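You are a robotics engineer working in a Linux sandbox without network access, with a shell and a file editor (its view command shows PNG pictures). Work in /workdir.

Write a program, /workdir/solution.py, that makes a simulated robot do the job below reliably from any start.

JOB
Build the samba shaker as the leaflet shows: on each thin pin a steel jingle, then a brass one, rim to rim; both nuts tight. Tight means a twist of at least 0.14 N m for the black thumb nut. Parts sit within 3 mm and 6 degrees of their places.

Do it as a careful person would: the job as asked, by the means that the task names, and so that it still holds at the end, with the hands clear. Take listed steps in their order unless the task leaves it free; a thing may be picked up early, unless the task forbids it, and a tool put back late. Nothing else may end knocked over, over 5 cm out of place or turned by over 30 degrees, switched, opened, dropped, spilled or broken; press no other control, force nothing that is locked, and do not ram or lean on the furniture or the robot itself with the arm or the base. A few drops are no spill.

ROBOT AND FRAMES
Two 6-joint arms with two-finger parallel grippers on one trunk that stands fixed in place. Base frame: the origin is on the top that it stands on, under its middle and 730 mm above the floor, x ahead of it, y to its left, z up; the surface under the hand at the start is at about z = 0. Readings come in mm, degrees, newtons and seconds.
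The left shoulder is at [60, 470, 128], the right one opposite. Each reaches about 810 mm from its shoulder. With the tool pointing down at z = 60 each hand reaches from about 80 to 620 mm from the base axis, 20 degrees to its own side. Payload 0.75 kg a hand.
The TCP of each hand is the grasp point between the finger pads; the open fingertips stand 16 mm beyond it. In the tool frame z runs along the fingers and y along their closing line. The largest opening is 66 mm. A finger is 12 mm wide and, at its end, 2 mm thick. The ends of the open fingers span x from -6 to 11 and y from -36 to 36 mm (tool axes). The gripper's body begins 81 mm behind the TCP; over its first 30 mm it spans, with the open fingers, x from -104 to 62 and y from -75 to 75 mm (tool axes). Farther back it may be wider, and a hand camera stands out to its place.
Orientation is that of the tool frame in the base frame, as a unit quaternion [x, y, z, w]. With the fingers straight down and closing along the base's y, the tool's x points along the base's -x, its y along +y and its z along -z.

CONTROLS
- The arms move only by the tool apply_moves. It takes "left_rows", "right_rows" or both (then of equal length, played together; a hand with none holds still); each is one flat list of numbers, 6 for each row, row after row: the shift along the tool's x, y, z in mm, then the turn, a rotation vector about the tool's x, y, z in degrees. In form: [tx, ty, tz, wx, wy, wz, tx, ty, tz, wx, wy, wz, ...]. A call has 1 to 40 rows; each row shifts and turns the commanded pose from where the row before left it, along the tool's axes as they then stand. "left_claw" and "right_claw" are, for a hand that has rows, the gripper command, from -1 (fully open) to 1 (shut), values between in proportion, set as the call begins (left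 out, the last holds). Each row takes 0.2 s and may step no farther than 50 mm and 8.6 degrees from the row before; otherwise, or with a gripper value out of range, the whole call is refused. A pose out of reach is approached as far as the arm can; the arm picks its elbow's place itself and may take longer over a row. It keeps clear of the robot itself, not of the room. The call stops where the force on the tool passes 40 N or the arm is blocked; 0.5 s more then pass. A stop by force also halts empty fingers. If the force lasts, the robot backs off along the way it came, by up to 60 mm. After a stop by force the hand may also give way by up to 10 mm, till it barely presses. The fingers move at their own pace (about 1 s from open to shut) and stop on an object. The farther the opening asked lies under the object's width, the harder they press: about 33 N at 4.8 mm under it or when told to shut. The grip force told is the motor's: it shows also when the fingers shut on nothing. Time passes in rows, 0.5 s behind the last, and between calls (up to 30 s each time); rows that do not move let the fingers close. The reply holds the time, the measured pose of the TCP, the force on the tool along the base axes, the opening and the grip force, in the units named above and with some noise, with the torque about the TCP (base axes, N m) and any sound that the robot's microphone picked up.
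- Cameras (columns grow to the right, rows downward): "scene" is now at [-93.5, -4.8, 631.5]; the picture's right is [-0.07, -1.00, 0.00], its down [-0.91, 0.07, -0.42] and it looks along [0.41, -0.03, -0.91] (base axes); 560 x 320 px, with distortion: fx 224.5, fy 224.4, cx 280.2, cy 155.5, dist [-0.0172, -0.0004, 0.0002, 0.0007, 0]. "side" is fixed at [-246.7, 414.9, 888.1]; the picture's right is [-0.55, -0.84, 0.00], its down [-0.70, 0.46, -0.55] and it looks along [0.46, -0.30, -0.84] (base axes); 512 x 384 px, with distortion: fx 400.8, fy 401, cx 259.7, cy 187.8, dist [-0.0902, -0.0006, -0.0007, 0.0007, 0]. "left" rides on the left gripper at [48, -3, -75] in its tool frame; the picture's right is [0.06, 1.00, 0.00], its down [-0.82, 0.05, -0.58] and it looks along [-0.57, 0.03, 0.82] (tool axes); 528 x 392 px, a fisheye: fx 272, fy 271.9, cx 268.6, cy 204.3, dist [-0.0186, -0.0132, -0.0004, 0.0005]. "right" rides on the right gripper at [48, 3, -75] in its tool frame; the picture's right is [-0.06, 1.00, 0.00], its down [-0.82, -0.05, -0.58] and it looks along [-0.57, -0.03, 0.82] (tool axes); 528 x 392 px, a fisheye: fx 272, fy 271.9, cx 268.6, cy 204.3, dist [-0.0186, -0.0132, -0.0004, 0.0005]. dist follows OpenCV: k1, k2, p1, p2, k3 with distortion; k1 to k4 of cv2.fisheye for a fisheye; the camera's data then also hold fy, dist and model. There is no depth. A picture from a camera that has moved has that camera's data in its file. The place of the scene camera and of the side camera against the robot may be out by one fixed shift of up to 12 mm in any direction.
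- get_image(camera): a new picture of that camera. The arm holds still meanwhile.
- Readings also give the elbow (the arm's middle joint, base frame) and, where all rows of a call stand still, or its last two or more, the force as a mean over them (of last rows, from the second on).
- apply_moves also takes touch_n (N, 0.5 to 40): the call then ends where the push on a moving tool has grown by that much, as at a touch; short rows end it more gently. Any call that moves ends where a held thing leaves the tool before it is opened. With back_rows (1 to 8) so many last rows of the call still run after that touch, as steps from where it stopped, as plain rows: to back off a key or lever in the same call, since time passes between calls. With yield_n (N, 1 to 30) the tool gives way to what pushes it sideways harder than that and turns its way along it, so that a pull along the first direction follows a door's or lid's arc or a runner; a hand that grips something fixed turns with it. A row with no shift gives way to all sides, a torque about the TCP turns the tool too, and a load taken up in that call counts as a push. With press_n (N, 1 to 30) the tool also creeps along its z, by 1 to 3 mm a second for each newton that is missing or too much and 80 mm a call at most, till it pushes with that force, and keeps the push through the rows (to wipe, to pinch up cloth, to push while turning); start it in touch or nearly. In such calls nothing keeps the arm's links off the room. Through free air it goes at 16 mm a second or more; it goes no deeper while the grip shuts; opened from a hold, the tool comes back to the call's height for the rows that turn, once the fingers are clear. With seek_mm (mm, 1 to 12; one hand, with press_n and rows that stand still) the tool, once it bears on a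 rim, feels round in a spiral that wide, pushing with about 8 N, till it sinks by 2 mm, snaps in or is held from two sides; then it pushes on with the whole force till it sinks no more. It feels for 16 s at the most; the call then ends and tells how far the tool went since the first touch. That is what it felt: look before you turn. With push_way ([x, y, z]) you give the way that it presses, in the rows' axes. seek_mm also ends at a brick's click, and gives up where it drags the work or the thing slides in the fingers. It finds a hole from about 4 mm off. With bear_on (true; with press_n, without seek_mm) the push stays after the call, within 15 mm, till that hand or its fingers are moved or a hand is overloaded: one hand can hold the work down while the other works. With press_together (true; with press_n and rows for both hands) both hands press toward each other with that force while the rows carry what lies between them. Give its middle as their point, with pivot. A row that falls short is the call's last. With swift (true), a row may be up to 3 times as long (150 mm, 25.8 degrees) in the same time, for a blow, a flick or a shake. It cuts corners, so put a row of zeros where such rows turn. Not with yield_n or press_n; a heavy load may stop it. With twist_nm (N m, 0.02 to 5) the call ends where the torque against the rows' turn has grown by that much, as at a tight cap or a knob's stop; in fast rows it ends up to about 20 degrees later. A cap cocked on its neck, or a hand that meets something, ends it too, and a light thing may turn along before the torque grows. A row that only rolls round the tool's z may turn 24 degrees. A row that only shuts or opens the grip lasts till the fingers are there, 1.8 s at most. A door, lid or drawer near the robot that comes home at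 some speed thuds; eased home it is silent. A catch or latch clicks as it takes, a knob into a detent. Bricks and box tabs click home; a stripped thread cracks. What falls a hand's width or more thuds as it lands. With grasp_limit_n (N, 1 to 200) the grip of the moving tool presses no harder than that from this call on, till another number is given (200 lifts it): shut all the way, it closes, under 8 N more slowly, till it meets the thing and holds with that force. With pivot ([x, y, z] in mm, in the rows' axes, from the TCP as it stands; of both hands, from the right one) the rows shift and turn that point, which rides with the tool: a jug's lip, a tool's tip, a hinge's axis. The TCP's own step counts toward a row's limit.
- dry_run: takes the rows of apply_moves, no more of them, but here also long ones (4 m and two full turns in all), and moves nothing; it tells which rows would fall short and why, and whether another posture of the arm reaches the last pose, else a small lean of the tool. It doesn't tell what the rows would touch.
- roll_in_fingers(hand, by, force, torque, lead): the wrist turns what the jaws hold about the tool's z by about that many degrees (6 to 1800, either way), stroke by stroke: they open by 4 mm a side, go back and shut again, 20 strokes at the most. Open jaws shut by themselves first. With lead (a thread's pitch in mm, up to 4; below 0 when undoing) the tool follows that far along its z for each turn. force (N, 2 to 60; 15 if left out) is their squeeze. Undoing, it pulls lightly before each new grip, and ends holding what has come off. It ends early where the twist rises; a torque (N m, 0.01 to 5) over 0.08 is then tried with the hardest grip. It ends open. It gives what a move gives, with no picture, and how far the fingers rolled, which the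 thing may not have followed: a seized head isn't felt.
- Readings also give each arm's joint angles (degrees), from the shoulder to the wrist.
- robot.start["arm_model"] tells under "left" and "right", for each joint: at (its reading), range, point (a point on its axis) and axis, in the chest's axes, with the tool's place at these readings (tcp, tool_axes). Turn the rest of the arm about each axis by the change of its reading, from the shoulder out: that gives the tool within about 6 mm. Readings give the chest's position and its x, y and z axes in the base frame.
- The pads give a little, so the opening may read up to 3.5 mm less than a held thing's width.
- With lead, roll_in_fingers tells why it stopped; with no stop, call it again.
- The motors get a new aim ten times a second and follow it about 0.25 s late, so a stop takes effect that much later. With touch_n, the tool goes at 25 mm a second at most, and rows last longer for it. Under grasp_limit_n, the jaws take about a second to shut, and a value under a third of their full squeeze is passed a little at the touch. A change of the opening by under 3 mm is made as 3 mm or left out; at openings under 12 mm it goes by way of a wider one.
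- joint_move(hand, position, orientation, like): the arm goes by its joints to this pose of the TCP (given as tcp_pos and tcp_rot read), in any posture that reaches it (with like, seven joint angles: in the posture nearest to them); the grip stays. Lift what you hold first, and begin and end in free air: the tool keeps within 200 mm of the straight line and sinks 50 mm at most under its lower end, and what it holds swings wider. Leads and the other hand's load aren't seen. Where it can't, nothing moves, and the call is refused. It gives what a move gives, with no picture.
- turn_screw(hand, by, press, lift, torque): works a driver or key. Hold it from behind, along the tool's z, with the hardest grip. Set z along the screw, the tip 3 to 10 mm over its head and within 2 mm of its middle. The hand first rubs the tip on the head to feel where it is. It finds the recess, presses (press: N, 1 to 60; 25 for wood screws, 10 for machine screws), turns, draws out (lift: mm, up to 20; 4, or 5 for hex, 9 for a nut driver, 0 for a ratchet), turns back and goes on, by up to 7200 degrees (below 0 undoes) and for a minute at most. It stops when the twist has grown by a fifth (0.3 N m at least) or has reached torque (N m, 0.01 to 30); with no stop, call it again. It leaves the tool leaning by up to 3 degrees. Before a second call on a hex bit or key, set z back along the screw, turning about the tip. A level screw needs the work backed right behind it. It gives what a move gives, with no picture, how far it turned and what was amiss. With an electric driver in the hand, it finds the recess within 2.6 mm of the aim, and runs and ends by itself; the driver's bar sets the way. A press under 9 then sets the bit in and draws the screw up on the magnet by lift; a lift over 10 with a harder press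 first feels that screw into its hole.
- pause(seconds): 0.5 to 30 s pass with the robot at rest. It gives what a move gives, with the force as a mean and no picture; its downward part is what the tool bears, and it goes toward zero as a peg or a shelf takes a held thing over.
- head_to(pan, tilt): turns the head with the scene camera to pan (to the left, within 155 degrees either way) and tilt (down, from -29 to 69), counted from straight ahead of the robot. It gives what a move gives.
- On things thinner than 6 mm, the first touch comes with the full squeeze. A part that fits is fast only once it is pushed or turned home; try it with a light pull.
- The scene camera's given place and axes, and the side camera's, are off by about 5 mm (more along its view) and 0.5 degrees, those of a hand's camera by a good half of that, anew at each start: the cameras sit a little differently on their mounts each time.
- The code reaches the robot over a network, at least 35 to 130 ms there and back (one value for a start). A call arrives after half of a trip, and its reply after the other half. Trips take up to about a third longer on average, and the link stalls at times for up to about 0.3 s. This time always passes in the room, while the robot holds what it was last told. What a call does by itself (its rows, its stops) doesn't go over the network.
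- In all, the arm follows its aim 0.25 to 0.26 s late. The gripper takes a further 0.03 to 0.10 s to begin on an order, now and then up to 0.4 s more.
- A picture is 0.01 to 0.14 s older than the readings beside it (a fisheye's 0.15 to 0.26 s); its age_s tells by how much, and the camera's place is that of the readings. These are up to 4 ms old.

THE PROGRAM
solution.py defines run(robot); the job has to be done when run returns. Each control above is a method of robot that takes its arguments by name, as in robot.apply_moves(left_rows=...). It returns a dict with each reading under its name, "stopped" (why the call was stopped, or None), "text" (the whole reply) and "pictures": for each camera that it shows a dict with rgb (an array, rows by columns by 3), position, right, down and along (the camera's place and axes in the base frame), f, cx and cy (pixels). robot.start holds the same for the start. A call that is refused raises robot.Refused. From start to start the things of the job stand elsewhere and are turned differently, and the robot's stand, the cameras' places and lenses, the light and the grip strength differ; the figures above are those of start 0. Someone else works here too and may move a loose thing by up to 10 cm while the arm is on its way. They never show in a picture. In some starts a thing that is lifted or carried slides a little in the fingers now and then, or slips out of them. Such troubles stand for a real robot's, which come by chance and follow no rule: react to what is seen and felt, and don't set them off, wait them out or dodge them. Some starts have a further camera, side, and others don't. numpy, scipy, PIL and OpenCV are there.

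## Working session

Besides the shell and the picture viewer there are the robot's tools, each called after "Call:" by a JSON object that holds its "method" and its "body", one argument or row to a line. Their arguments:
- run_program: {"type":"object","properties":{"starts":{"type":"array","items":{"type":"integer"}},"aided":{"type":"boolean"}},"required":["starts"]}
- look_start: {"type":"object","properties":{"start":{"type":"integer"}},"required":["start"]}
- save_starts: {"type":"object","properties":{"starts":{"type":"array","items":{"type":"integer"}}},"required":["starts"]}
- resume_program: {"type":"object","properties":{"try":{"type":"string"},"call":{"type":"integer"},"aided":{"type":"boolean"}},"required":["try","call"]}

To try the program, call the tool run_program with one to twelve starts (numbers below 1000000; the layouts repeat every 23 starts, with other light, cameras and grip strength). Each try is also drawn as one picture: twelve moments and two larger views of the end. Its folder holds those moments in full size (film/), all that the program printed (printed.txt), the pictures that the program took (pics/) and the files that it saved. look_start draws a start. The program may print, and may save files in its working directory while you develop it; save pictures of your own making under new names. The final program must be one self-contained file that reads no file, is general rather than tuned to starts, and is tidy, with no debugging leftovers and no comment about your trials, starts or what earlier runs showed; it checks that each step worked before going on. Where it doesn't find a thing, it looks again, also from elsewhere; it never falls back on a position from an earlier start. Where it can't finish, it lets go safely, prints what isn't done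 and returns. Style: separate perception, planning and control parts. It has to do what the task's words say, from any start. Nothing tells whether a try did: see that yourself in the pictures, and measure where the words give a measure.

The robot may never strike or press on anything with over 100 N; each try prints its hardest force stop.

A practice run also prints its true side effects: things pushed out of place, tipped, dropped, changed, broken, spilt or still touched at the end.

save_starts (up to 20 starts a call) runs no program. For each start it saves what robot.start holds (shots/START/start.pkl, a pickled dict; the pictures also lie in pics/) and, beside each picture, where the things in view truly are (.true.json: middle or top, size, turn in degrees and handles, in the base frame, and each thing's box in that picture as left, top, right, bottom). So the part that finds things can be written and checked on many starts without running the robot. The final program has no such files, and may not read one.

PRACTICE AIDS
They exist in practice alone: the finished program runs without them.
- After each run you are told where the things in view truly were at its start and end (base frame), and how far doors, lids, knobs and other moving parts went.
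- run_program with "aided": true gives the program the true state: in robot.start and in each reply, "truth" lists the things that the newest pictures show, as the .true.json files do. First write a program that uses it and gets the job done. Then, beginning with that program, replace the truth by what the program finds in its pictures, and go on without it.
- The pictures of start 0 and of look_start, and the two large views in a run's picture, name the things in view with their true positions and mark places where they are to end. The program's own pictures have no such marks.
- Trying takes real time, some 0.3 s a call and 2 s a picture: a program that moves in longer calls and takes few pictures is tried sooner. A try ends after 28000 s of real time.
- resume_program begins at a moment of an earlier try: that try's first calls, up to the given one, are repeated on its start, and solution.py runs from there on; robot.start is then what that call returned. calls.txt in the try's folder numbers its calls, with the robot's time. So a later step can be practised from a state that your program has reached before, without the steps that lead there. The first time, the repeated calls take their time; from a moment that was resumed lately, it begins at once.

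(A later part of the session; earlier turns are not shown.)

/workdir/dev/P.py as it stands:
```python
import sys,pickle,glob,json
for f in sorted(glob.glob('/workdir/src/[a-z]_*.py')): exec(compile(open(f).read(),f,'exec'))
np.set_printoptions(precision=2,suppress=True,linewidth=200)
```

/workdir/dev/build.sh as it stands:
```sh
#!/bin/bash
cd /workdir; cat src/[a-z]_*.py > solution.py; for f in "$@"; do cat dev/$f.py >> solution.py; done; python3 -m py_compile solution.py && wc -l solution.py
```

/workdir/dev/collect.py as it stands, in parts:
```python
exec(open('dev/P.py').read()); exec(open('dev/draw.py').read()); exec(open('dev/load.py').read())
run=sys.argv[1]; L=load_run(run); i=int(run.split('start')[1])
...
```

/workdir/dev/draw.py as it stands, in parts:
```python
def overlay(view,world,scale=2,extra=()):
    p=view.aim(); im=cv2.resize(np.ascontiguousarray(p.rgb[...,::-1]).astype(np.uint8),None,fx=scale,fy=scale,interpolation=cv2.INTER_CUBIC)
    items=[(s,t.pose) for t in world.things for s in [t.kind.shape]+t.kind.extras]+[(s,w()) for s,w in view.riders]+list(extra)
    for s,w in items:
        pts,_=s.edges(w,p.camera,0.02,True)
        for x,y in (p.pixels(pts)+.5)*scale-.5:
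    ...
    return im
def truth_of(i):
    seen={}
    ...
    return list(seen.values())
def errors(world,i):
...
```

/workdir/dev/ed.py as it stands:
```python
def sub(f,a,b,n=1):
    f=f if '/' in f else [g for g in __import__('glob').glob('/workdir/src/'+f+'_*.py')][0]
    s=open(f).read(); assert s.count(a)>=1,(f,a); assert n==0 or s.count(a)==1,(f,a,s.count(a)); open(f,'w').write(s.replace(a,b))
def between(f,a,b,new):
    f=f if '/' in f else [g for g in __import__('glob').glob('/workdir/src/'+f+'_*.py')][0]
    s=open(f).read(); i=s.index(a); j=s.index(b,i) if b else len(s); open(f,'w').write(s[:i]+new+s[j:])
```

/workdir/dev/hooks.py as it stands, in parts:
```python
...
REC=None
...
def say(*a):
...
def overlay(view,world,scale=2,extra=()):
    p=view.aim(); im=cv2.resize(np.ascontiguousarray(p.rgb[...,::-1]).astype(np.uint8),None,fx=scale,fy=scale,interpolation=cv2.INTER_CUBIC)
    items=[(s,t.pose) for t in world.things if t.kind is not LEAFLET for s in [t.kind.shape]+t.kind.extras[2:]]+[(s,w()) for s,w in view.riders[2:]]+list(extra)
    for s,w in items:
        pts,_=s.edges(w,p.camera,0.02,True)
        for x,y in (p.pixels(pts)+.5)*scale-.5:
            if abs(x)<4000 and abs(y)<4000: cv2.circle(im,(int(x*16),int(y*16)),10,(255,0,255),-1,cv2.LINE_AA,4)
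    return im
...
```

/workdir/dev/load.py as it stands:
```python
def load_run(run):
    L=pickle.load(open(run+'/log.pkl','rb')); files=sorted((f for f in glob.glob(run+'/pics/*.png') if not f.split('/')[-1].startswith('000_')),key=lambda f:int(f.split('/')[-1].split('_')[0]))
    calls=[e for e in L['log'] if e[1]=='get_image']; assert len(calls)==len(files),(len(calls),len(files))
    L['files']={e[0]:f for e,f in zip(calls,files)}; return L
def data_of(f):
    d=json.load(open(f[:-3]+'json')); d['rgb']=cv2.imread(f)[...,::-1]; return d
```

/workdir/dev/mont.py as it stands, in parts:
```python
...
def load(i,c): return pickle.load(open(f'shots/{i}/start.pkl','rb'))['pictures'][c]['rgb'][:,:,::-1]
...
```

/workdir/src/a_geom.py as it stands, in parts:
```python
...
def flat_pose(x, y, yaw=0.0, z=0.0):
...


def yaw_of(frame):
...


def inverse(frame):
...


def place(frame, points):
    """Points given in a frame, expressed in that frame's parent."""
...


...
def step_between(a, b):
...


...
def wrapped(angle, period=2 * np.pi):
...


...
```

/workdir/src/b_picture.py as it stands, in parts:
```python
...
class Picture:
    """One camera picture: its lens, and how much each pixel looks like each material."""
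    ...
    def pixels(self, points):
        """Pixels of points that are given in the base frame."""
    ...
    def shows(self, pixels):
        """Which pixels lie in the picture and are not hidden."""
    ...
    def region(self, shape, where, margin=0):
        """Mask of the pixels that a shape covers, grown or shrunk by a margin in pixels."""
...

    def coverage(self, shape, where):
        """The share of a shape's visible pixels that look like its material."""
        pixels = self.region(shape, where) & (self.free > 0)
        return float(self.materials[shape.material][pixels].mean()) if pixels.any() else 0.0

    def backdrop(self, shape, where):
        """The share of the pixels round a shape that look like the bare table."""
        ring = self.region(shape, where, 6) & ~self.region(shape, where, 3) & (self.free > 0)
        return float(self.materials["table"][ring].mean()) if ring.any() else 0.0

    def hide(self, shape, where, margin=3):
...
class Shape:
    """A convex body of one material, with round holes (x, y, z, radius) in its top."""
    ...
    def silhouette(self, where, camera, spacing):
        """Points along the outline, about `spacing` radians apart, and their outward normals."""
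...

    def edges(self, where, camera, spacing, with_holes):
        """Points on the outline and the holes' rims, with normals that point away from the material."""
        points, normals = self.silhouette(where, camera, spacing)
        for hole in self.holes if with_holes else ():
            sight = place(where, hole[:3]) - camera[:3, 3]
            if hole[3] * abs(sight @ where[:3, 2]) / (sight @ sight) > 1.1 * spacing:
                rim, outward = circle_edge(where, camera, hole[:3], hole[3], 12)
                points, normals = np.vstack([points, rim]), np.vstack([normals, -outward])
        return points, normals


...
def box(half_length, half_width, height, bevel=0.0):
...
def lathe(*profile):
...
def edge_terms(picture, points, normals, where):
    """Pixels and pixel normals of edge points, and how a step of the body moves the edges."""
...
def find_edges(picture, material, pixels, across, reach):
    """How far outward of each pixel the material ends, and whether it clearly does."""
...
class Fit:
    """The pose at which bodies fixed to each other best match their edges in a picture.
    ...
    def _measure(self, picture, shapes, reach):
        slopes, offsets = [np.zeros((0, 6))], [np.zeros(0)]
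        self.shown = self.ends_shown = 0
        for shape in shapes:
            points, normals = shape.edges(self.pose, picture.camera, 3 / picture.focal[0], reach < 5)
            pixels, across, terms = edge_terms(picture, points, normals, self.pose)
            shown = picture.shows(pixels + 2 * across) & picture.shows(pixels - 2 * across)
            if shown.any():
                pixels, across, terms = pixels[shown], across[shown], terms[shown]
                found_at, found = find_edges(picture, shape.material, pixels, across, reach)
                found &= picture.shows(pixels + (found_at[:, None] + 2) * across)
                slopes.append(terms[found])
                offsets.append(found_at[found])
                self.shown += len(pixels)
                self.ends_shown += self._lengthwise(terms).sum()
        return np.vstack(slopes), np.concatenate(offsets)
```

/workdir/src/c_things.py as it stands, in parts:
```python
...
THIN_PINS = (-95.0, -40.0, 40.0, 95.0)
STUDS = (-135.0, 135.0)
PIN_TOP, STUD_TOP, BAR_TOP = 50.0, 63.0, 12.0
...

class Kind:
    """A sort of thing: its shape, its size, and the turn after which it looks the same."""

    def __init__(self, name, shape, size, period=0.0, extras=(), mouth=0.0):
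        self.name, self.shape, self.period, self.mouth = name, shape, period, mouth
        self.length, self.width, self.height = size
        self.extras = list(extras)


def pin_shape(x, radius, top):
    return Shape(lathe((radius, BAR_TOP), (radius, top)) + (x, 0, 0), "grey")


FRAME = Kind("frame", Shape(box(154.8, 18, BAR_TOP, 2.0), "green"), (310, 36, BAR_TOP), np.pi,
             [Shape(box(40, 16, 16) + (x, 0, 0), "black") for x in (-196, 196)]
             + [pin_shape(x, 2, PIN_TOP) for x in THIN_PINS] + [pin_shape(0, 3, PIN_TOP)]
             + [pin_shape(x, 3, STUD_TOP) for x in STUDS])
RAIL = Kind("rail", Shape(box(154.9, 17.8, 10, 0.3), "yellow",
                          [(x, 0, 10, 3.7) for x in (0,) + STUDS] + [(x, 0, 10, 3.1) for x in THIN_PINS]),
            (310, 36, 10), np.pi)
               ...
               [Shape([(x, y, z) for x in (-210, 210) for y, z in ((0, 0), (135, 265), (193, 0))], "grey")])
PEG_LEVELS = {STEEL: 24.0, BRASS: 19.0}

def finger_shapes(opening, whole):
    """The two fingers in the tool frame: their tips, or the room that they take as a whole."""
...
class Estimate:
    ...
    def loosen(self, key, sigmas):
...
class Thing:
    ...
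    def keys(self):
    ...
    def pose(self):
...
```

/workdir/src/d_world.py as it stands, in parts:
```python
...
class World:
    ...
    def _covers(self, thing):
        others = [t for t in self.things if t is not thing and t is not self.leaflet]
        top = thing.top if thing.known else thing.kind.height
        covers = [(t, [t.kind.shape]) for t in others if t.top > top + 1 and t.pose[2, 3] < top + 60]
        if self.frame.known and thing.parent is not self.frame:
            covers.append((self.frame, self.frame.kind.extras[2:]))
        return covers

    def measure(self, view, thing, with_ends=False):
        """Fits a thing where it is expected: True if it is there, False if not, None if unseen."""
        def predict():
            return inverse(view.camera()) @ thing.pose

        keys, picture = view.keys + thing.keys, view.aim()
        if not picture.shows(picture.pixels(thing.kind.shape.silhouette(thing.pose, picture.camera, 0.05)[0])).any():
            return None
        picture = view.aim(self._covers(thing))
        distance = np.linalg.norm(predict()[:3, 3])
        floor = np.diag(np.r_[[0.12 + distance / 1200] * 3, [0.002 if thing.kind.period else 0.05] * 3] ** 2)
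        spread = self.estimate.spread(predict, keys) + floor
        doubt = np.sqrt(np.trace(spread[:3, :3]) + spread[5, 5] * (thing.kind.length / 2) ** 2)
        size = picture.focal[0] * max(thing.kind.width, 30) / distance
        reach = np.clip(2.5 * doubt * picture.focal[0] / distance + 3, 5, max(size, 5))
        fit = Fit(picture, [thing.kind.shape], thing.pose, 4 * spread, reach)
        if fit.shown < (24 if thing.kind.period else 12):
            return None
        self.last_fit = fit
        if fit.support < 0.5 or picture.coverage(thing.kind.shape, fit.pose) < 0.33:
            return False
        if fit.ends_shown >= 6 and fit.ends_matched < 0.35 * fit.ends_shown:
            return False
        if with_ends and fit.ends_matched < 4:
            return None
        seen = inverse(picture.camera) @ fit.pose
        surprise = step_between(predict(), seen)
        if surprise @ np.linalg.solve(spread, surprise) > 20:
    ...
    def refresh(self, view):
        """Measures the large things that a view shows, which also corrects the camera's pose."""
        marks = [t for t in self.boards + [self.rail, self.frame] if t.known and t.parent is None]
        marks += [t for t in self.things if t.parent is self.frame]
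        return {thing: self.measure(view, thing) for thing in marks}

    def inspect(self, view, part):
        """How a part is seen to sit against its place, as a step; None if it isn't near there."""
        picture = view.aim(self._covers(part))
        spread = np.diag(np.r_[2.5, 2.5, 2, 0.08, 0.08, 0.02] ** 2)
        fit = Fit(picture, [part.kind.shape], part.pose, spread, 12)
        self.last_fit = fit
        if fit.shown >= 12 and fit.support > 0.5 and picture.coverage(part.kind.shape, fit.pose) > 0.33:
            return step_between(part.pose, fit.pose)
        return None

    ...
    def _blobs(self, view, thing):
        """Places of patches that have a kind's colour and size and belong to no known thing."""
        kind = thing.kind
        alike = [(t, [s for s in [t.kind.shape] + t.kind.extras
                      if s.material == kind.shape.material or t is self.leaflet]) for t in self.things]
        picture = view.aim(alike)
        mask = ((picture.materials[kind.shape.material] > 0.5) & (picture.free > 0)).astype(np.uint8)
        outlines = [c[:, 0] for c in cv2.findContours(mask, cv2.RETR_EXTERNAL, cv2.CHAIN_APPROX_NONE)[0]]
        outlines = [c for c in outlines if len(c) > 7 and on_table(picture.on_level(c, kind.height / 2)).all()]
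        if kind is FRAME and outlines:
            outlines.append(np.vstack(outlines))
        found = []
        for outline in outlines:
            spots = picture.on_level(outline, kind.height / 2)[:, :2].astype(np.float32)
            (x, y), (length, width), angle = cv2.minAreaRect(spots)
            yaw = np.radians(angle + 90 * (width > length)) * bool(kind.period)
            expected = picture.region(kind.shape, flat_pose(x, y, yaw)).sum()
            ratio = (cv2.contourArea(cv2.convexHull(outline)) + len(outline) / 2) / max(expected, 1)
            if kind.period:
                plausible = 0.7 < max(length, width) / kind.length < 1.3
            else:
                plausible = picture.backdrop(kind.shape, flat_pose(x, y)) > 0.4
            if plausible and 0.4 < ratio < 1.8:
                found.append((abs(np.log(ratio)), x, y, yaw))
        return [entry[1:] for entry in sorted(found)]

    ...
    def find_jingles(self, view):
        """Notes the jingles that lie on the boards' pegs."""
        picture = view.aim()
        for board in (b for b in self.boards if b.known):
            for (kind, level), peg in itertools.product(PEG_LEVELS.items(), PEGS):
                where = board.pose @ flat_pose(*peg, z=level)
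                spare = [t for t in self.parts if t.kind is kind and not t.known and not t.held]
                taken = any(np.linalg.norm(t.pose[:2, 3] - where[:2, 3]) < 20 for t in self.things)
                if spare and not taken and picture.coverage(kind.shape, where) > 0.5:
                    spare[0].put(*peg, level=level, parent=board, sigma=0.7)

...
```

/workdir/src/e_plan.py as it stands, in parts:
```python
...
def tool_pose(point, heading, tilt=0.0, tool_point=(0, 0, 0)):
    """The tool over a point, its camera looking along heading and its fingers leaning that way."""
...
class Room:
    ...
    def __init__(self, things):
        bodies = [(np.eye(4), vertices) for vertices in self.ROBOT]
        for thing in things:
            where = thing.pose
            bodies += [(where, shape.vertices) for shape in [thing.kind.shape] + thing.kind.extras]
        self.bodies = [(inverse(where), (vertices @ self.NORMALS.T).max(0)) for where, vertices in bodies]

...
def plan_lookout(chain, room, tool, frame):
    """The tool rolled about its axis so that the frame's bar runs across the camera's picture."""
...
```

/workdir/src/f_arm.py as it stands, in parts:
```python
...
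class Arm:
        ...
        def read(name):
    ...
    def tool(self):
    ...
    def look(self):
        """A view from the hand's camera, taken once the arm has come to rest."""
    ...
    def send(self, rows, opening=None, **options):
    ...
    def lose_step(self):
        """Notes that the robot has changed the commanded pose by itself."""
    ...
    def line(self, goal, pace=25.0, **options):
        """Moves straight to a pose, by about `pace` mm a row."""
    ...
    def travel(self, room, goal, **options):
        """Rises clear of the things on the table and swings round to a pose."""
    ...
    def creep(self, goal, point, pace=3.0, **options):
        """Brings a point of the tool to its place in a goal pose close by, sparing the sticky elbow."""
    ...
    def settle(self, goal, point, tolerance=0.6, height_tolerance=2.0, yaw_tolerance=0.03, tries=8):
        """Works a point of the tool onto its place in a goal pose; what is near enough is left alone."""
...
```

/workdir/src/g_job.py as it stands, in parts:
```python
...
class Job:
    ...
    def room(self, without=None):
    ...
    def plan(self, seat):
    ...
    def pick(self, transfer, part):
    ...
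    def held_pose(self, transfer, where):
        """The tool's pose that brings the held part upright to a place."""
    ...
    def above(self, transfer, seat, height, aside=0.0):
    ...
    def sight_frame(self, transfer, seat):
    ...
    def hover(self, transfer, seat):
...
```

View /workdir/view/m1.png

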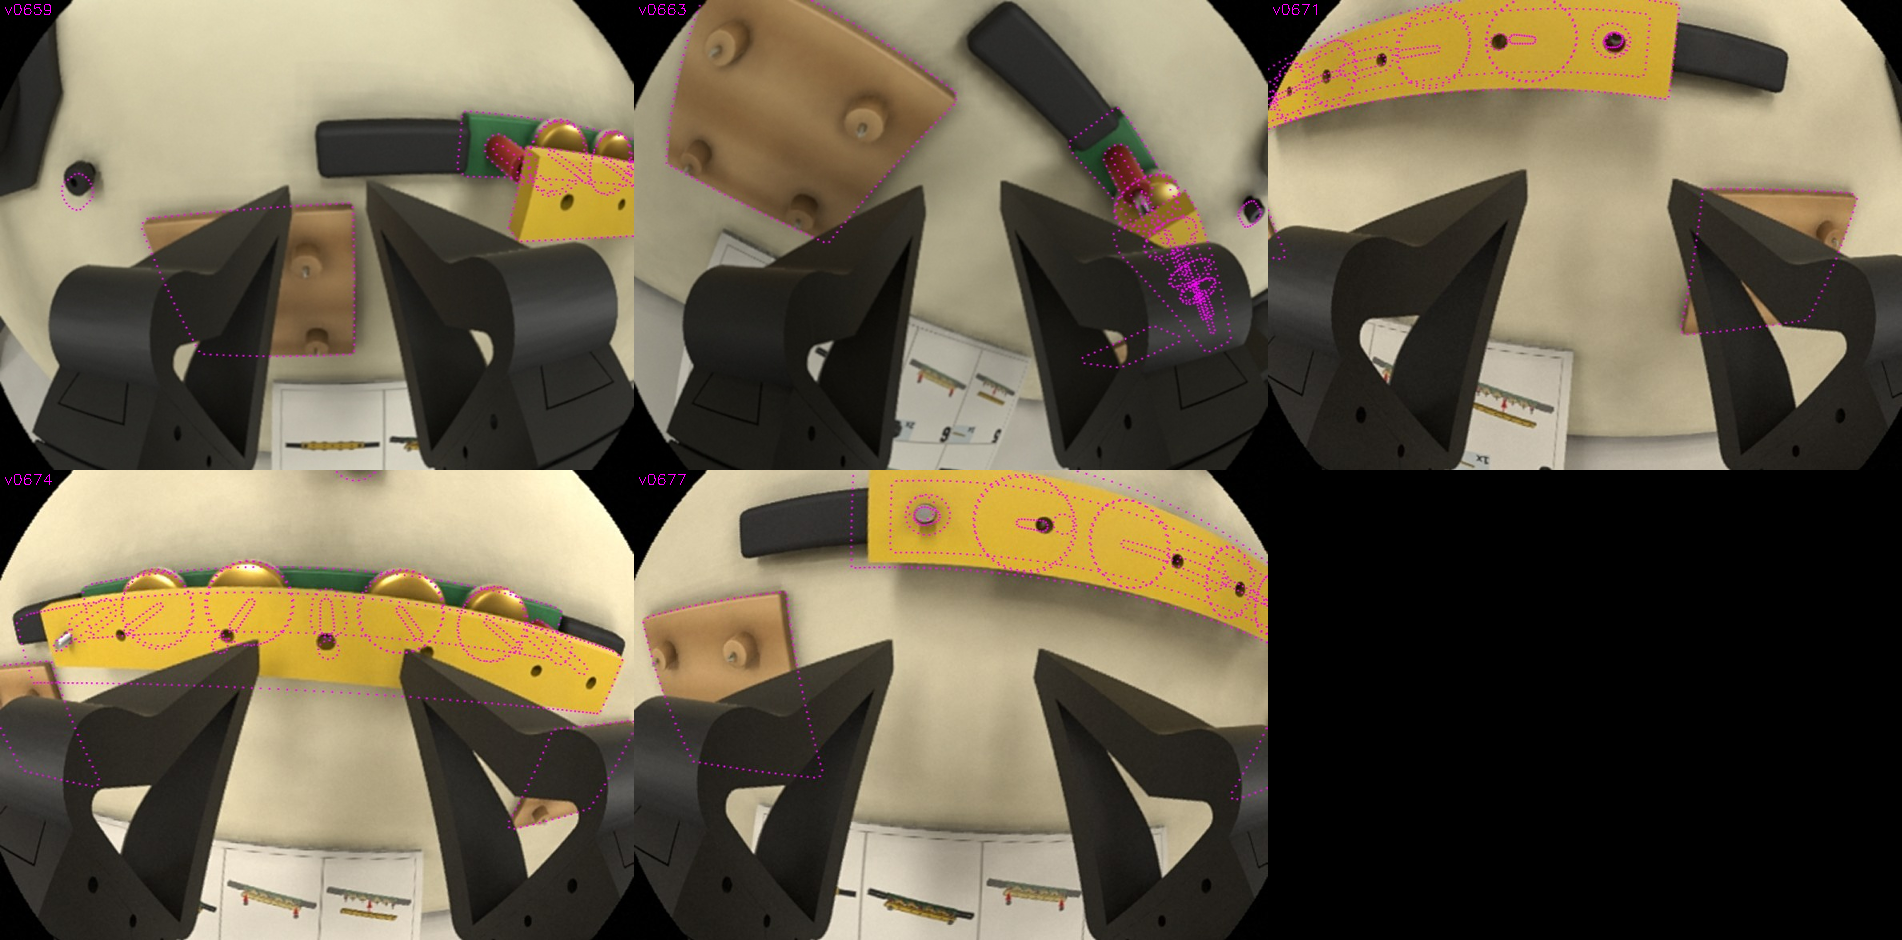

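```bash
cd /workdir && python3 - <<'EOF'
exec(open('dev/P.py').read())
for run,a in (('009',480),('011',0)):
  L=pickle.load(open(f'runs/{run}_start0/log.pkl','rb'))
  for v in L['views']:
    if v['n']<a or run=='009' and v['n']>631: continue
    T=dict(); 
    for k,p in v['things']: T.setdefault(k,[]).append(p)
    F=T['frame'][0]; kids=[place(inverse(F),p[:3,3]) for k in('brass jingle','spacer') for p in T[k]]; kids=[p for p in kids if abs(p[1])<5]
    print(v['n'],v['side'][0],'frame',F[:2,3],'%.2f'%np.degrees(yaw_of(F)),'rail %.2f'%np.degrees(yaw_of(T['rail'][0])) if 'rail' in T else 'hold %.2f'%np.degrees(yaw_of(v['hold'])),' '.join('%.1f/%.1f'%(p[0],p[1]) for p in kids))
EOF
```

```text
484 r frame [151.03  27.5 ] 91.96 rail 93.78 -94.2/-0.4 40.6/0.1 -39.8/0.3 95.0/0.0
488 l frame [150.97  27.92] 91.97 rail 93.77 -94.2/-0.4 40.6/0.1 -39.8/0.3 95.7/0.5
493 l frame [151.06  27.94] 91.97 rail 93.76 -94.2/-0.4 40.6/0.1 -39.8/0.3 95.7/0.5
502 l frame [151.22  27.85] 91.89 rail 93.75 -94.2/-0.4 40.6/0.1 -39.8/0.3 95.7/0.6
509 l frame [151.42  27.9 ] 91.93 rail 93.75 -94.2/-0.4 40.6/0.1 -39.8/0.3 95.7/0.6
516 l frame [151.42  27.92] 91.94 rail 93.75 -94.2/-0.4 40.6/0.1 -39.8/0.3 95.7/0.6
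524 l frame [151.06  28.04] 92.02 rail 93.75 -94.2/-0.4 40.6/0.1 -39.8/0.3 95.7/0.6 0.0/0.0
532 r frame [151.11  28.04] 92.04 rail 93.75 -94.2/-0.4 40.6/0.1 -39.8/0.3 95.7/0.6 0.1/-0.1
539 r frame [151.17  27.97] 92.05 rail 93.75 -94.2/-0.4 40.6/0.1 -39.8/0.3 95.7/0.6 0.1/-0.1
548 r frame [151.16  27.97] 92.05 rail 93.75 -94.2/-0.4 40.6/0.1 -39.8/0.3 95.7/0.6 0.1/-0.1
555 r frame [151.24  28.37] 92.02 rail 93.76 -94.2/-0.4 40.6/0.1 -39.8/0.3 95.7/0.6 -0.0/-0.1
563 r frame [151.51  29.22] 92.03 rail 93.79 -94.1/-0.4 40.6/0.1 -39.8/0.3 95.6/0.6 -0.3/-0.1
570 r frame [151.77  30.29] 92.05 rail 93.80 -94.1/-0.4 40.5/0.1 -39.8/0.3 95.6/0.6 -0.3/-0.0 -135.0/0.0
578 l frame [152.44  29.68] 91.90 rail 93.80 -94.1/-0.4 40.5/0.1 -39.8/0.3 95.6/0.6 -0.3/0.0 -136.0/0.6
585 l frame [152.65  29.62] 91.94 rail 93.79 -94.1/-0.4 40.5/0.1 -39.8/0.3 95.7/0.6 -0.3/0.0 -136.0/0.7
605 l frame [152.95  29.45] 91.89 rail 93.79 -94.1/-0.4 40.5/0.1 -39.8/0.3 95.7/0.6 -0.3/0.0 -135.9/0.8
612 l frame [152.43  29.16] 92.03 rail 93.79 -94.1/-0.4 40.5/0.1 -39.8/0.3 95.6/0.6 -0.2/-0.0 -135.8/0.8
616 l frame [152.57  29.17] 91.98 rail 93.77 -94.2/-0.4 40.5/0.1 -39.8/0.3 95.7/0.6 -0.3/-0.0 -135.8/0.8
630 l frame [152.25  26.92] 91.94 rail 93.77 -94.2/-0.4 40.5/0.1 -39.8/0.3 95.7/0.6 -0.2/-0.0 -135.7/0.7 135.0/0.0
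633 l frame [151.85  27.59] 91.84 rail 93.77 -94.2/-0.4 40.7/2.4 -40.0/0.4 95.9/0.7 0.4/0.3 -135.8/0.7 134.9/-0.2
636 l frame [151.82  27.76] 91.73 rail 93.77 -94.2/-0.4 40.6/2.8 -40.0/0.4 95.8/0.7 0.7/0.7 -135.8/0.7 134.8/0.0
643 l frame [151.78  27.81] 91.71 hold -0.15 -94.2/-0.4 40.6/2.5 -40.0/0.7 95.8/0.9 0.8/0.7 -135.8/0.7 134.8/0.0
646 l frame [151.9   27.74] 91.67 hold -0.13 -94.2/-0.4 40.7/2.0 -40.3/1.0 95.8/0.9 0.9/0.6 -135.7/0.7 134.8/0.1
650 l frame [151.9   27.73] 91.67 hold -0.16 -94.2/-0.4 40.7/2.0 -40.3/1.0 95.8/0.9 0.9/0.6 -135.7/0.7 134.8/0.1
659 r frame [151.92  27.87] 91.69 hold -156.81 -94.2/-0.4 40.6/2.0 -40.3/1.0 95.7/0.9 0.8/0.6 -135.5/0.6 134.7/0.1
663 r frame [151.99  27.95] 91.71 hold -156.81 -94.2/-0.4 40.6/2.0 -40.3/1.0 95.7/0.9 0.8/0.6 -135.4/0.6 134.7/0.1
671 l frame [151.99  27.93] 91.71 rail 90.87 -94.2/-0.4 40.6/2.0 -40.3/1.0 95.7/0.9 0.8/0.6 -135.4/0.6 134.7/0.2
674 l frame [151.96  28.03] 91.80 rail 90.85 -93.8/-0.4 39.0/0.7 -40.3/1.0 95.7/1.0 0.7/0.6 -135.5/0.7 134.7/0.0
677 l frame [151.9   28.03] 91.80 rail 90.85 -93.8/-0.4 39.0/0.8 -40.3/1.0 95.7/1.0 0.7/0.6 -135.5/0.6 134.6/-0.0
```

```bash
cd /workdir && cat > dev/hand.py <<'EOF'
exec(open('dev/P.py').read()); exec(open('dev/load.py').read())
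from scipy.optimize import least_squares
V=[]
for run,ns in (('009',(484,555,612,616,630,222,87)),('011',(659,663,671,677))):
    L=load_run(f'runs/{run}_start0')
    for v in L['views']:
        if v['n'] in ns:
            p=Picture(data_of(L['files'][v['n']])); p.camera=v['camera']; tool=v['camera']@inverse(v['mount']); F=dict(v['things'])['frame']
            for s in finger_shapes(v['opening'],True): p.hide(s,tool,4)
            for k,w in v['things']:
                if k=='rail': p.hide(RAIL.shape,w,4)
            V.append((v['n'],p,F))
def shape(x,s): return Shape(box((x[1]-x[0])/2,x[2],x[4]-x[3],x[5])+(s*(x[0]+x[1])/2,0,x[3]),'black')
x=np.array([155,235,14,0,18,3.])
for reach in(12,8,5,4,3):
    rows=[];b=[]
    for n,p,F in V:
      for s in(-1,1):
        if np.linalg.norm(place(F,(s*195,0,0))-p.camera[:3,3])>270: continue
        pts,nr=shape(x,s).silhouette(F,p.camera,.01); px,ac,T=edge_terms(p,pts,nr,F); k=p.shows(px)
        if not k.any(): continue
        o,f=find_edges(p,'black',px[k],ac[k],reach); J=[]
        for e in np.eye(6):
            q=p.pixels(shape(x+.3*e,s).silhouette(F,p.camera,.0015)[0]); d=q[None]-px[k][:,None]; t=abs(np.cross(d,ac[k][:,None])); al=(d*ac[k][:,None]).sum(-1); j=np.argmin(t+abs(al)*.3,1); J.append(al[np.arange(len(j)),j]/.3)
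        rows.append(np.array(J).T[f]); b.append(o[f])
    A=np.vstack(rows); b=np.concatenate(b); r=least_squares(lambda d:np.r_[A@d-b,d*.5],np.zeros(6),loss='cauchy'); x=x+r.x; print(x,len(b),np.median(abs(b)))
ims=[]
for n,p,F in V:
  if n in (612,659,663,484,630,555):
    s=min((-1,1),key=lambda s:np.linalg.norm(place(F,(s*195,0,0))-p.camera[:3,3])); c=p.pixels(place(F,(s*165,0,12))).round().astype(int)
    im=cv2.resize(p.rgb[...,::-1].astype(np.uint8),None,fx=3,fy=3,interpolation=cv2.INTER_CUBIC)
    for sh in(shape(x,s),FRAME.shape):
      for a,b in (p.pixels(sh.silhouette(F,p.camera,.012)[0])+.5)*3-.5: cv2.circle(im,(int(a),int(b)),1,(255,0,255),-1)
    ims.append(cv2.getRectSubPix(im,(500,420),(float(c[0]*3),float(c[1]*3))))
cv2.imwrite('view/m1.png',np.vstack([np.hstack(ims[:3]),np.hstack(ims[3:6])]))
EOF
python3 dev/hand.py 2>&1 | grep -v -i deprec
```

```text
Traceback (most recent call last):
  File "/workdir/dev/hand.py", line 5, in <module>
    L=load_run(f'runs/{run}_start0')
  File "<string>", line 3, in load_run
AssertionError: (10, 11)
```

View /workdir/view/m1.png

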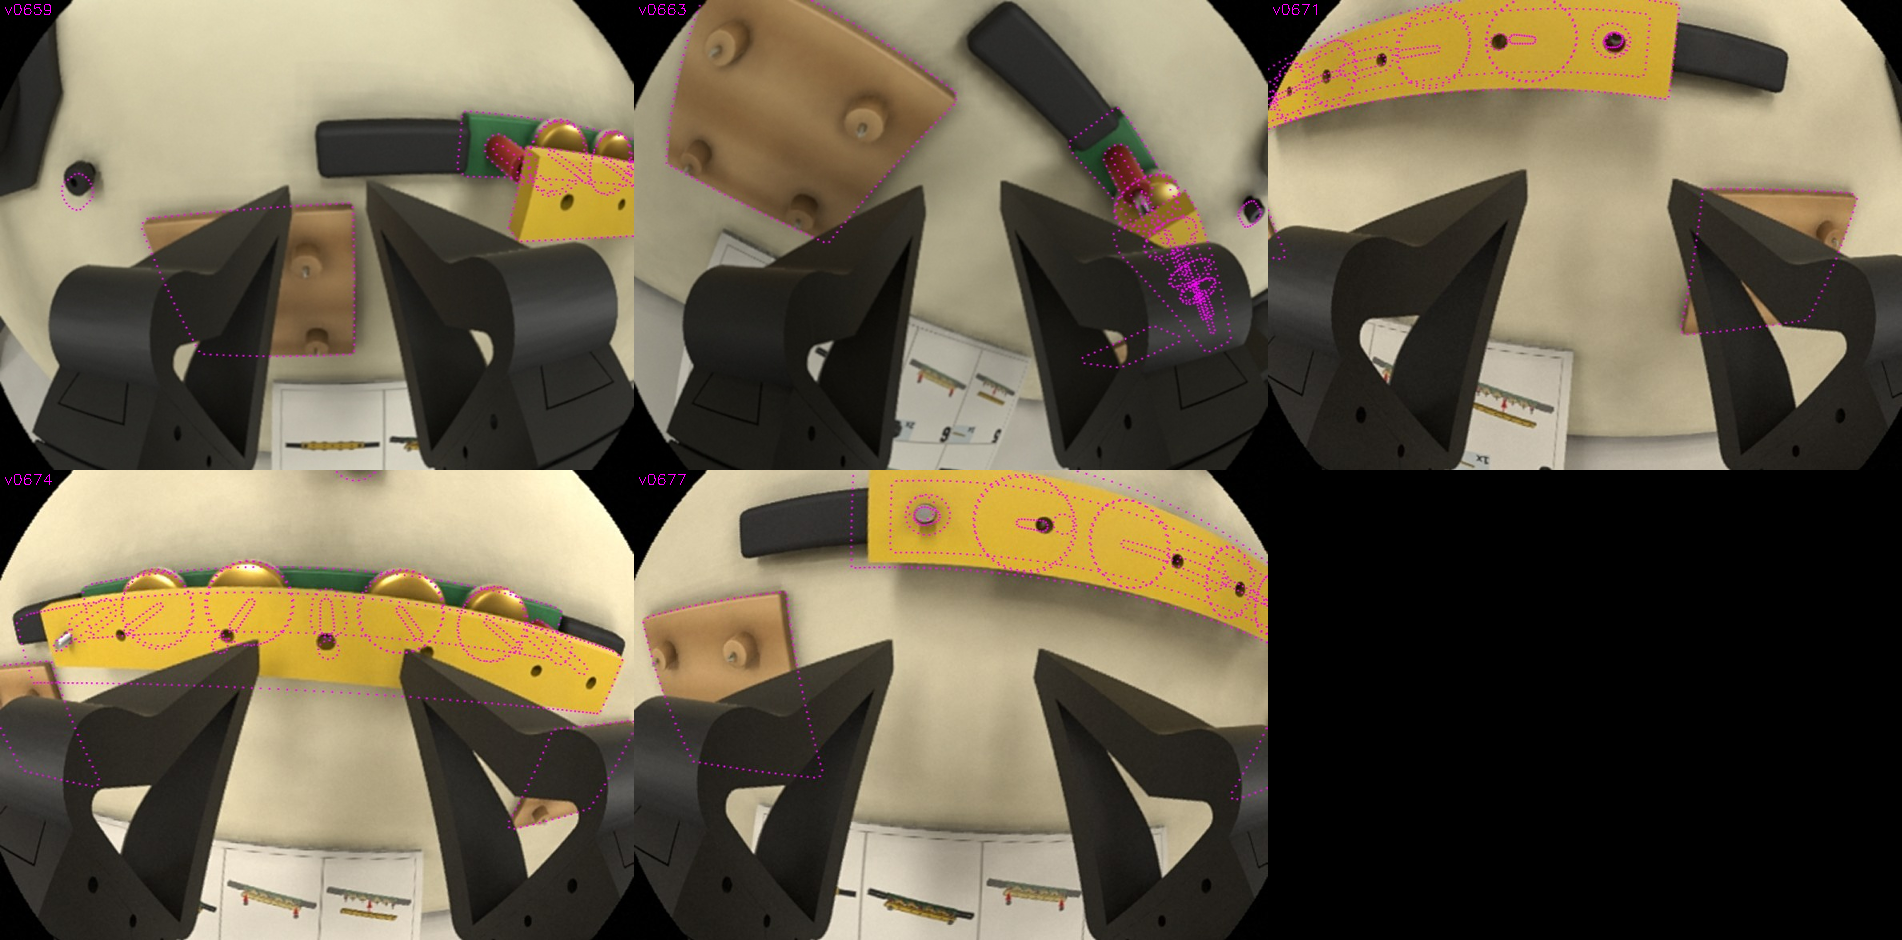

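```bash
cd /workdir && sed -i "s/assert len(calls)==len(files),(len(calls),len(files))/files=files[len(files)-len(calls):] if L.get('start',{}).get('t',1)!=0 else files[:len(calls)]/" dev/load.py && python3 dev/hand.py 2>&1 | grep -v -i "deprec\|np.cross"; ls runs/011_start0/pics | head -4; python3 -c "
import pickle; L=pickle.load(open('runs/011_start0/log.pkl','rb')); print(L['start'].keys(), L['start'].get('t'))"
```

```text
[155.22 235.13  14.11   2.95  19.69   3.33] 938 1.006500482559204
[155.19 235.21  14.12   2.97  19.69   3.43] 924 0.5555292367935181
[155.22 235.15  14.08   2.83  19.68   3.35] 899 0.5245697498321533
[155.22 235.14  14.07   2.76  19.71   3.37] 890 0.5052796602249146
[155.24 235.08  14.03   2.49  19.74   3.32] 874 0.4825493097305298
680_left.json
680_left.png
683_left.json
683_left.png
dict_keys(['stopped', 'text', 't', 'left_tcp_pos', 'left_tcp_rot', 'left_contact_force', 'left_moment', 'left_grip_width', 'left_gripper_force', 'left_joint angles', 'left_elbow', 'right_tcp_pos', 'right_tcp_rot', 'right_contact_force', 'right_moment', 'right_grip_width', 'right_gripper_force', 'right_joint angles', 'right_elbow', 'chest position', 'chest axes', 'head pan, tilt', 'taken', 'pictures', 'arm_model']) 698.7
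```

View /workdir/view/m1.png

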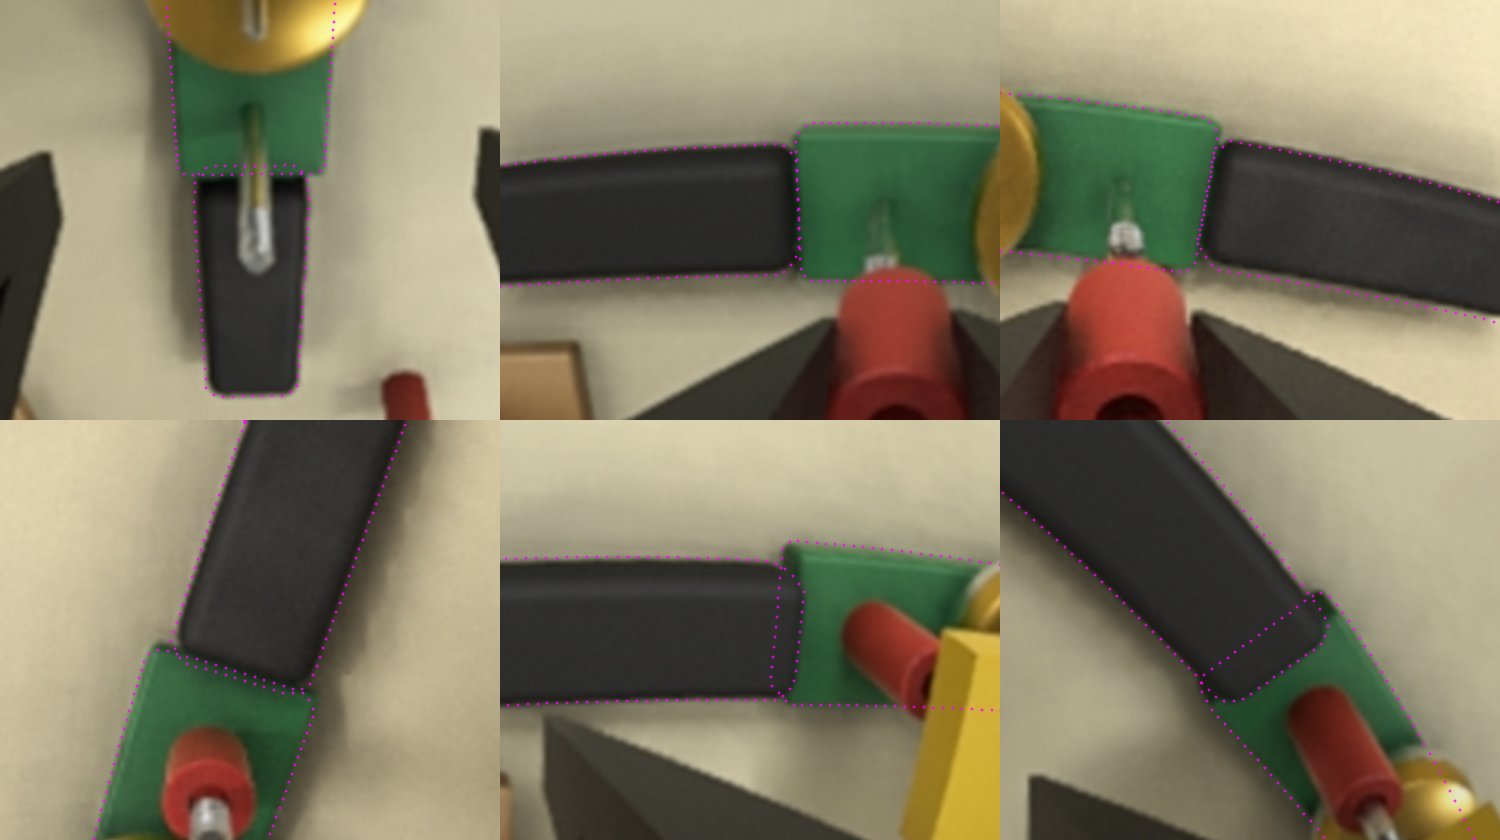

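```bash
cd /workdir && python3 - <<'EOF'
exec(open('dev/ed.py').read())
sub('b','''    def edges(self, where, camera, spacing, with_holes):''','''    def blocks(self, where, eye, points):
        """Which points the shape's bounding box hides from an eye."""
        eye, local = place(inverse(where), eye), place(inverse(where), points)
        bounds = np.array([self.vertices.min(0) + 0.5, self.vertices.max(0) - 0.5])
        shares = (bounds[:, None] - eye) / (local - eye + 1e-9)
        return shares.min(0).max(1) < np.minimum(shares.max(0).min(1), 1)

    def edges(self, where, camera, spacing, with_holes):''')
sub('b','''            if shown.any():
''','''            for other in (s for s in shapes if s is not shape):
                shown &= ~other.blocks(self.pose, picture.camera[:3, 3], points)
            if shown.any():
''')
between('c','class Kind:','def pin_shape','''class Kind:
    """A sort of thing: its size, the shapes that it is known by, and others that only take room.

    It looks the same after a turn by `period`; a pin enters it at the height `mouth`."""

    def __init__(self, name, size, shapes, extras=(), period=0.0, mouth=0.0):
        self.name, self.shape, self.shapes, self.extras = name, shapes[0], shapes, list(extras)
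        self.length, self.width, self.height = size
        self.period, self.mouth = period, mouth


''')
between('c','FRAME = Kind(','PEG_LEVELS','''FRAME = Kind("frame", (310, 36, BAR_TOP),
             [Shape(box(154.8, 18, BAR_TOP, 2), "green")]
             + [Shape(box(40, 14, 19.8, 3.3) + (x, 0, 0), "black") for x in (-195.1, 195.1)],
             [pin_shape(x, 2, PIN_TOP) for x in THIN_PINS] + [pin_shape(0, 3, PIN_TOP)]
             + [pin_shape(x, 3, STUD_TOP) for x in STUDS], period=np.pi)
RAIL = Kind("rail", (310, 36, 10),
            [Shape(box(154.9, 17.8, 10, 0.3), "yellow",
                   [(x, 0, 10, 3.7) for x in (0,) + STUDS] + [(x, 0, 10, 3.1) for x in THIN_PINS])], period=np.pi)
BOARD = Kind("peg board", (136, 136, 10), [Shape(box(68, 68, 10, 1.5), "wood")], period=np.pi / 2)
STEEL = Kind("steel jingle", (46, 46, 7), [Shape(lathe((23, 6.9), (23, 7)), "grey", [(0, 0, 0.5, 3)])])
BRASS = Kind("brass jingle", (46, 46, 7), [Shape(lathe((23, 0), (22, 4), (19, 7)), "yellow", [(0, 0, 6.5, 3)])],
             mouth=6.0)
SPACER = Kind("spacer", (16, 16, 30), [Shape(lathe((8, 0), (8, 30)), "red")])
NUT = Kind("thumb nut", (22, 22, 19), [Shape(lathe((11, 9), (11, 19)), "black")])
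LEAFLET = Kind("leaflet", (420, 193, 265),
               [Shape([(x, y, z) for x in (-210, 210) for y, z in ((0, 0), (135, 265), (193, 0))], "grey")],
               period=2 * np.pi)
''')
sub('d',"covers.append((self.frame, self.frame.kind.extras[2:]))","covers.append((self.frame, FRAME.extras))")
sub('d',"fit = Fit(picture, [thing.kind.shape], thing.pose, 4 * spread, reach)","fit = Fit(picture, thing.kind.shapes, thing.pose, 4 * spread, reach)")
sub('d',"[s for s in [t.kind.shape] + t.kind.extras\n","[s for s in t.kind.shapes + t.kind.extras\n")
sub('d','''        if not picture.shows(picture.pixels(thing.kind.shape.silhouette(thing.pose, picture.camera, 0.05)[0])).any():
''','''        outlines = [shape.silhouette(thing.pose, picture.camera, 0.05)[0] for shape in thing.kind.shapes]
        if not picture.shows(picture.pixels(np.vstack(outlines))).any():
''')
sub('d',"picture.coverage(thing.kind.shape, fit.pose) < 0.33","picture.coverage(thing.kind.shapes, fit.pose) < 0.33")
sub('d',"picture.coverage(part.kind.shape, fit.pose)","picture.coverage(part.kind.shapes, fit.pose)")
sub('d',"picture.coverage(kind.shape, where)","picture.coverage(kind.shapes, where)")
between('b','    def coverage(','    def backdrop','''    def coverage(self, shapes, where):
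        """The share of the visible pixels of some shapes that look like their materials."""
        looks = np.concatenate([self.materials[s.material][self.region(s, where) & (self.free > 0)] for s in shapes])
        return float(looks.mean()) if len(looks) else 0.0

''')
sub('d',"marks += [t for t in self.things if t.parent is self.frame]","marks += [t for t in self.things if t.parent is self.frame and t.kind in (SPACER, RAIL)]")
sub('e',"for shape in [thing.kind.shape] + thing.kind.extras]","for shape in thing.kind.shapes + thing.kind.extras]")
sub('dev/hooks.py',"[t.kind.shape]+t.kind.extras[2:]","t.kind.shapes+t.kind.extras")
sub('dev/draw.py',"[t.kind.shape]+t.kind.extras","t.kind.shapes+t.kind.extras")
EOF
cat > dev/x1.py <<'EOF'
def experiment(job):
    seat=job.seats[11]; tr,part=job.plan(seat); arm=tr.arm; W=job.world
    W.estimate.loosen(W.frame,(3,3,.02))
    arm.travel(job.room(),plan_lookout(arm.chain,job.room(),tool_pose(place(W.frame.pose,(0,0,110)),tr.give_heading),W.frame.pose)); job.look(arm); say('frame',W.estimate[W.frame]*[1,1,57.3])
    job.pick(tr,part)
    def rel(): T=arm.tool@arm.hold; T=T@flat_pose(0,0,np.pi*(abs(wrapped(yaw_of(T)-yaw_of(W.frame.pose)))>2)); s=step_between(W.frame.pose,T); s[3:]=np.degrees(s[3:]); return np.round(s,2).tolist()
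    for dx,dy,da in ((0,0,0),(-2.5,0,0),(0,2.5,0),(0,0,1.0),(1.5,-1.5,-.7)):
        job.sight_frame(tr,seat); say('frame',W.estimate[W.frame]*[1,1,57.3]); job.hover(tr,seat); pt=arm.hold[:3,3]
        g=lambda z:job.held_pose(tr,W.frame.pose@flat_pose(dx,dy,np.radians(da),z))
        arm.settle(g(68),pt,yaw_tolerance=.003); say('OFFSET',dx,dy,da,rel())
        arm.creep(g(59),pt,2,free=False); say('crept',rel())
        if (arm.tool@arm.hold)[2,3]>61.5:
            arm.send([np.zeros(6)]*2,press_n=4,seek_mm=4); arm.lose_step(); say('sought',rel(),arm.force,'t',REC.t); job.look(arm); say('seen',rel())
        arm.line(job.above(tr,seat,84),8,free=False)
EOF
dev/build.sh hooks x1
```

```text
1503 solution.py
```

Call:
{"method": "resume_program", "body": {
  "try": "009_start0",
  "call": 630
}}

```text
start 0: the program ran to its end; ended at 919 s after 151 calls; force stops 0; side effects: shaker rail is still touched; picture: runs/012_start0/film.png
truly, at the start (base frame, mm): green shaker frame middle [161.0, 28.0, 32.0], turned -89.0 degrees; steel jingle middle [250.0, 341.0, 28.0], turned -82.0 degrees; steel jingle middle [328.0, 352.0, 28.0], turned -82.0 degrees; steel jingle middle [262.0, 264.0, 28.0], turned -82.0 degrees; steel jingle middle [339.0, 275.0, 28.0], turned -82.0 degrees; brass jingle middle [232.0, -213.0, 23.0], turned -89.0 degrees; brass jingle middle [310.0, -211.0, 23.0], turned -89.0 degrees; brass jingle middle [234.0, -291.0, 23.0], turned -89.0 degrees; brass jingle middle [312.0, -289.0, 23.0], turned -89.0 degrees; red spacer middle [97.0, 279.0, 15.0], turned -53.0 degrees; red spacer middle [340.0, 80.0, 15.0], turned 118.0 degrees; red spacer middle [294.0, -365.0, 15.0], turned 46.0 degrees; yellow top rail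 middle [286.0, 45.0, 5.0], turned -86.0 degrees; black thumb nut middle [163.0, -361.0, 10.0], turned -109.0 degrees; black thumb nut middle [70.0, 40.0, 10.0], turned -79.0 degrees; shaker leaflet middle [495.0, -55.0, 133.0], turned -92.0 degrees
truly, at the end (base frame, mm): green shaker frame middle [152.0, 15.0, 32.0], turned -90.0 degrees; brass jingle middle [152.0, 56.0, 23.0], turned -52.0 degrees; brass jingle middle [151.0, 111.0, 23.0], turned -41.0 degrees; brass jingle middle [153.0, -79.0, 23.0], turned -1.0 degrees; brass jingle middle [152.0, -25.0, 23.0], turned 11.0 degrees; red spacer middle [153.0, 16.0, 27.0], turned -58.0 degrees; red spacer middle [152.0, 151.0, 27.0], turned 95.0 degrees; red spacer middle [152.0, -119.0, 27.0], turned 96.0 degrees; yellow top rail middle [159.0, 14.0, 96.0], turned -88.0 degrees; black thumb nut middle [163.0, -361.0, 10.0], turned -109.0 degrees; black thumb nut middle [70.0, 40.0, 10.0], turned -79.0 degrees; jingle peg board middle [270.0, -253.0, 16.0], turned -88.0 degrees; shaker leaflet middle [495.0, -57.0, 133.0], turned -92.0 degrees; jingle peg board middle [293.0, 310.0, 16.0], turned -82.0 degrees
[667]    STOPPED apply_moves stopped in row 2 (left hand): it sank and bears again, or is held from two sides; the commanded pose is now the measured one
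[691]    STOPPED apply_moves stopped in row 2 (left hand): it sank and bears again, or is held from two sides; the commanded pose is now the measured one
[710]    STOPPED apply_moves stopped in row 2 (left hand): it sank and bears again, or is held from two sides; the commanded pose is now the measured one
[778]    STOPPED apply_moves stopped in row 2 (left hand): it sank and bears again, or is held from two sides; the commanded pose is now the measured one
[781] END robot t 919 real 387 cpu 10
```

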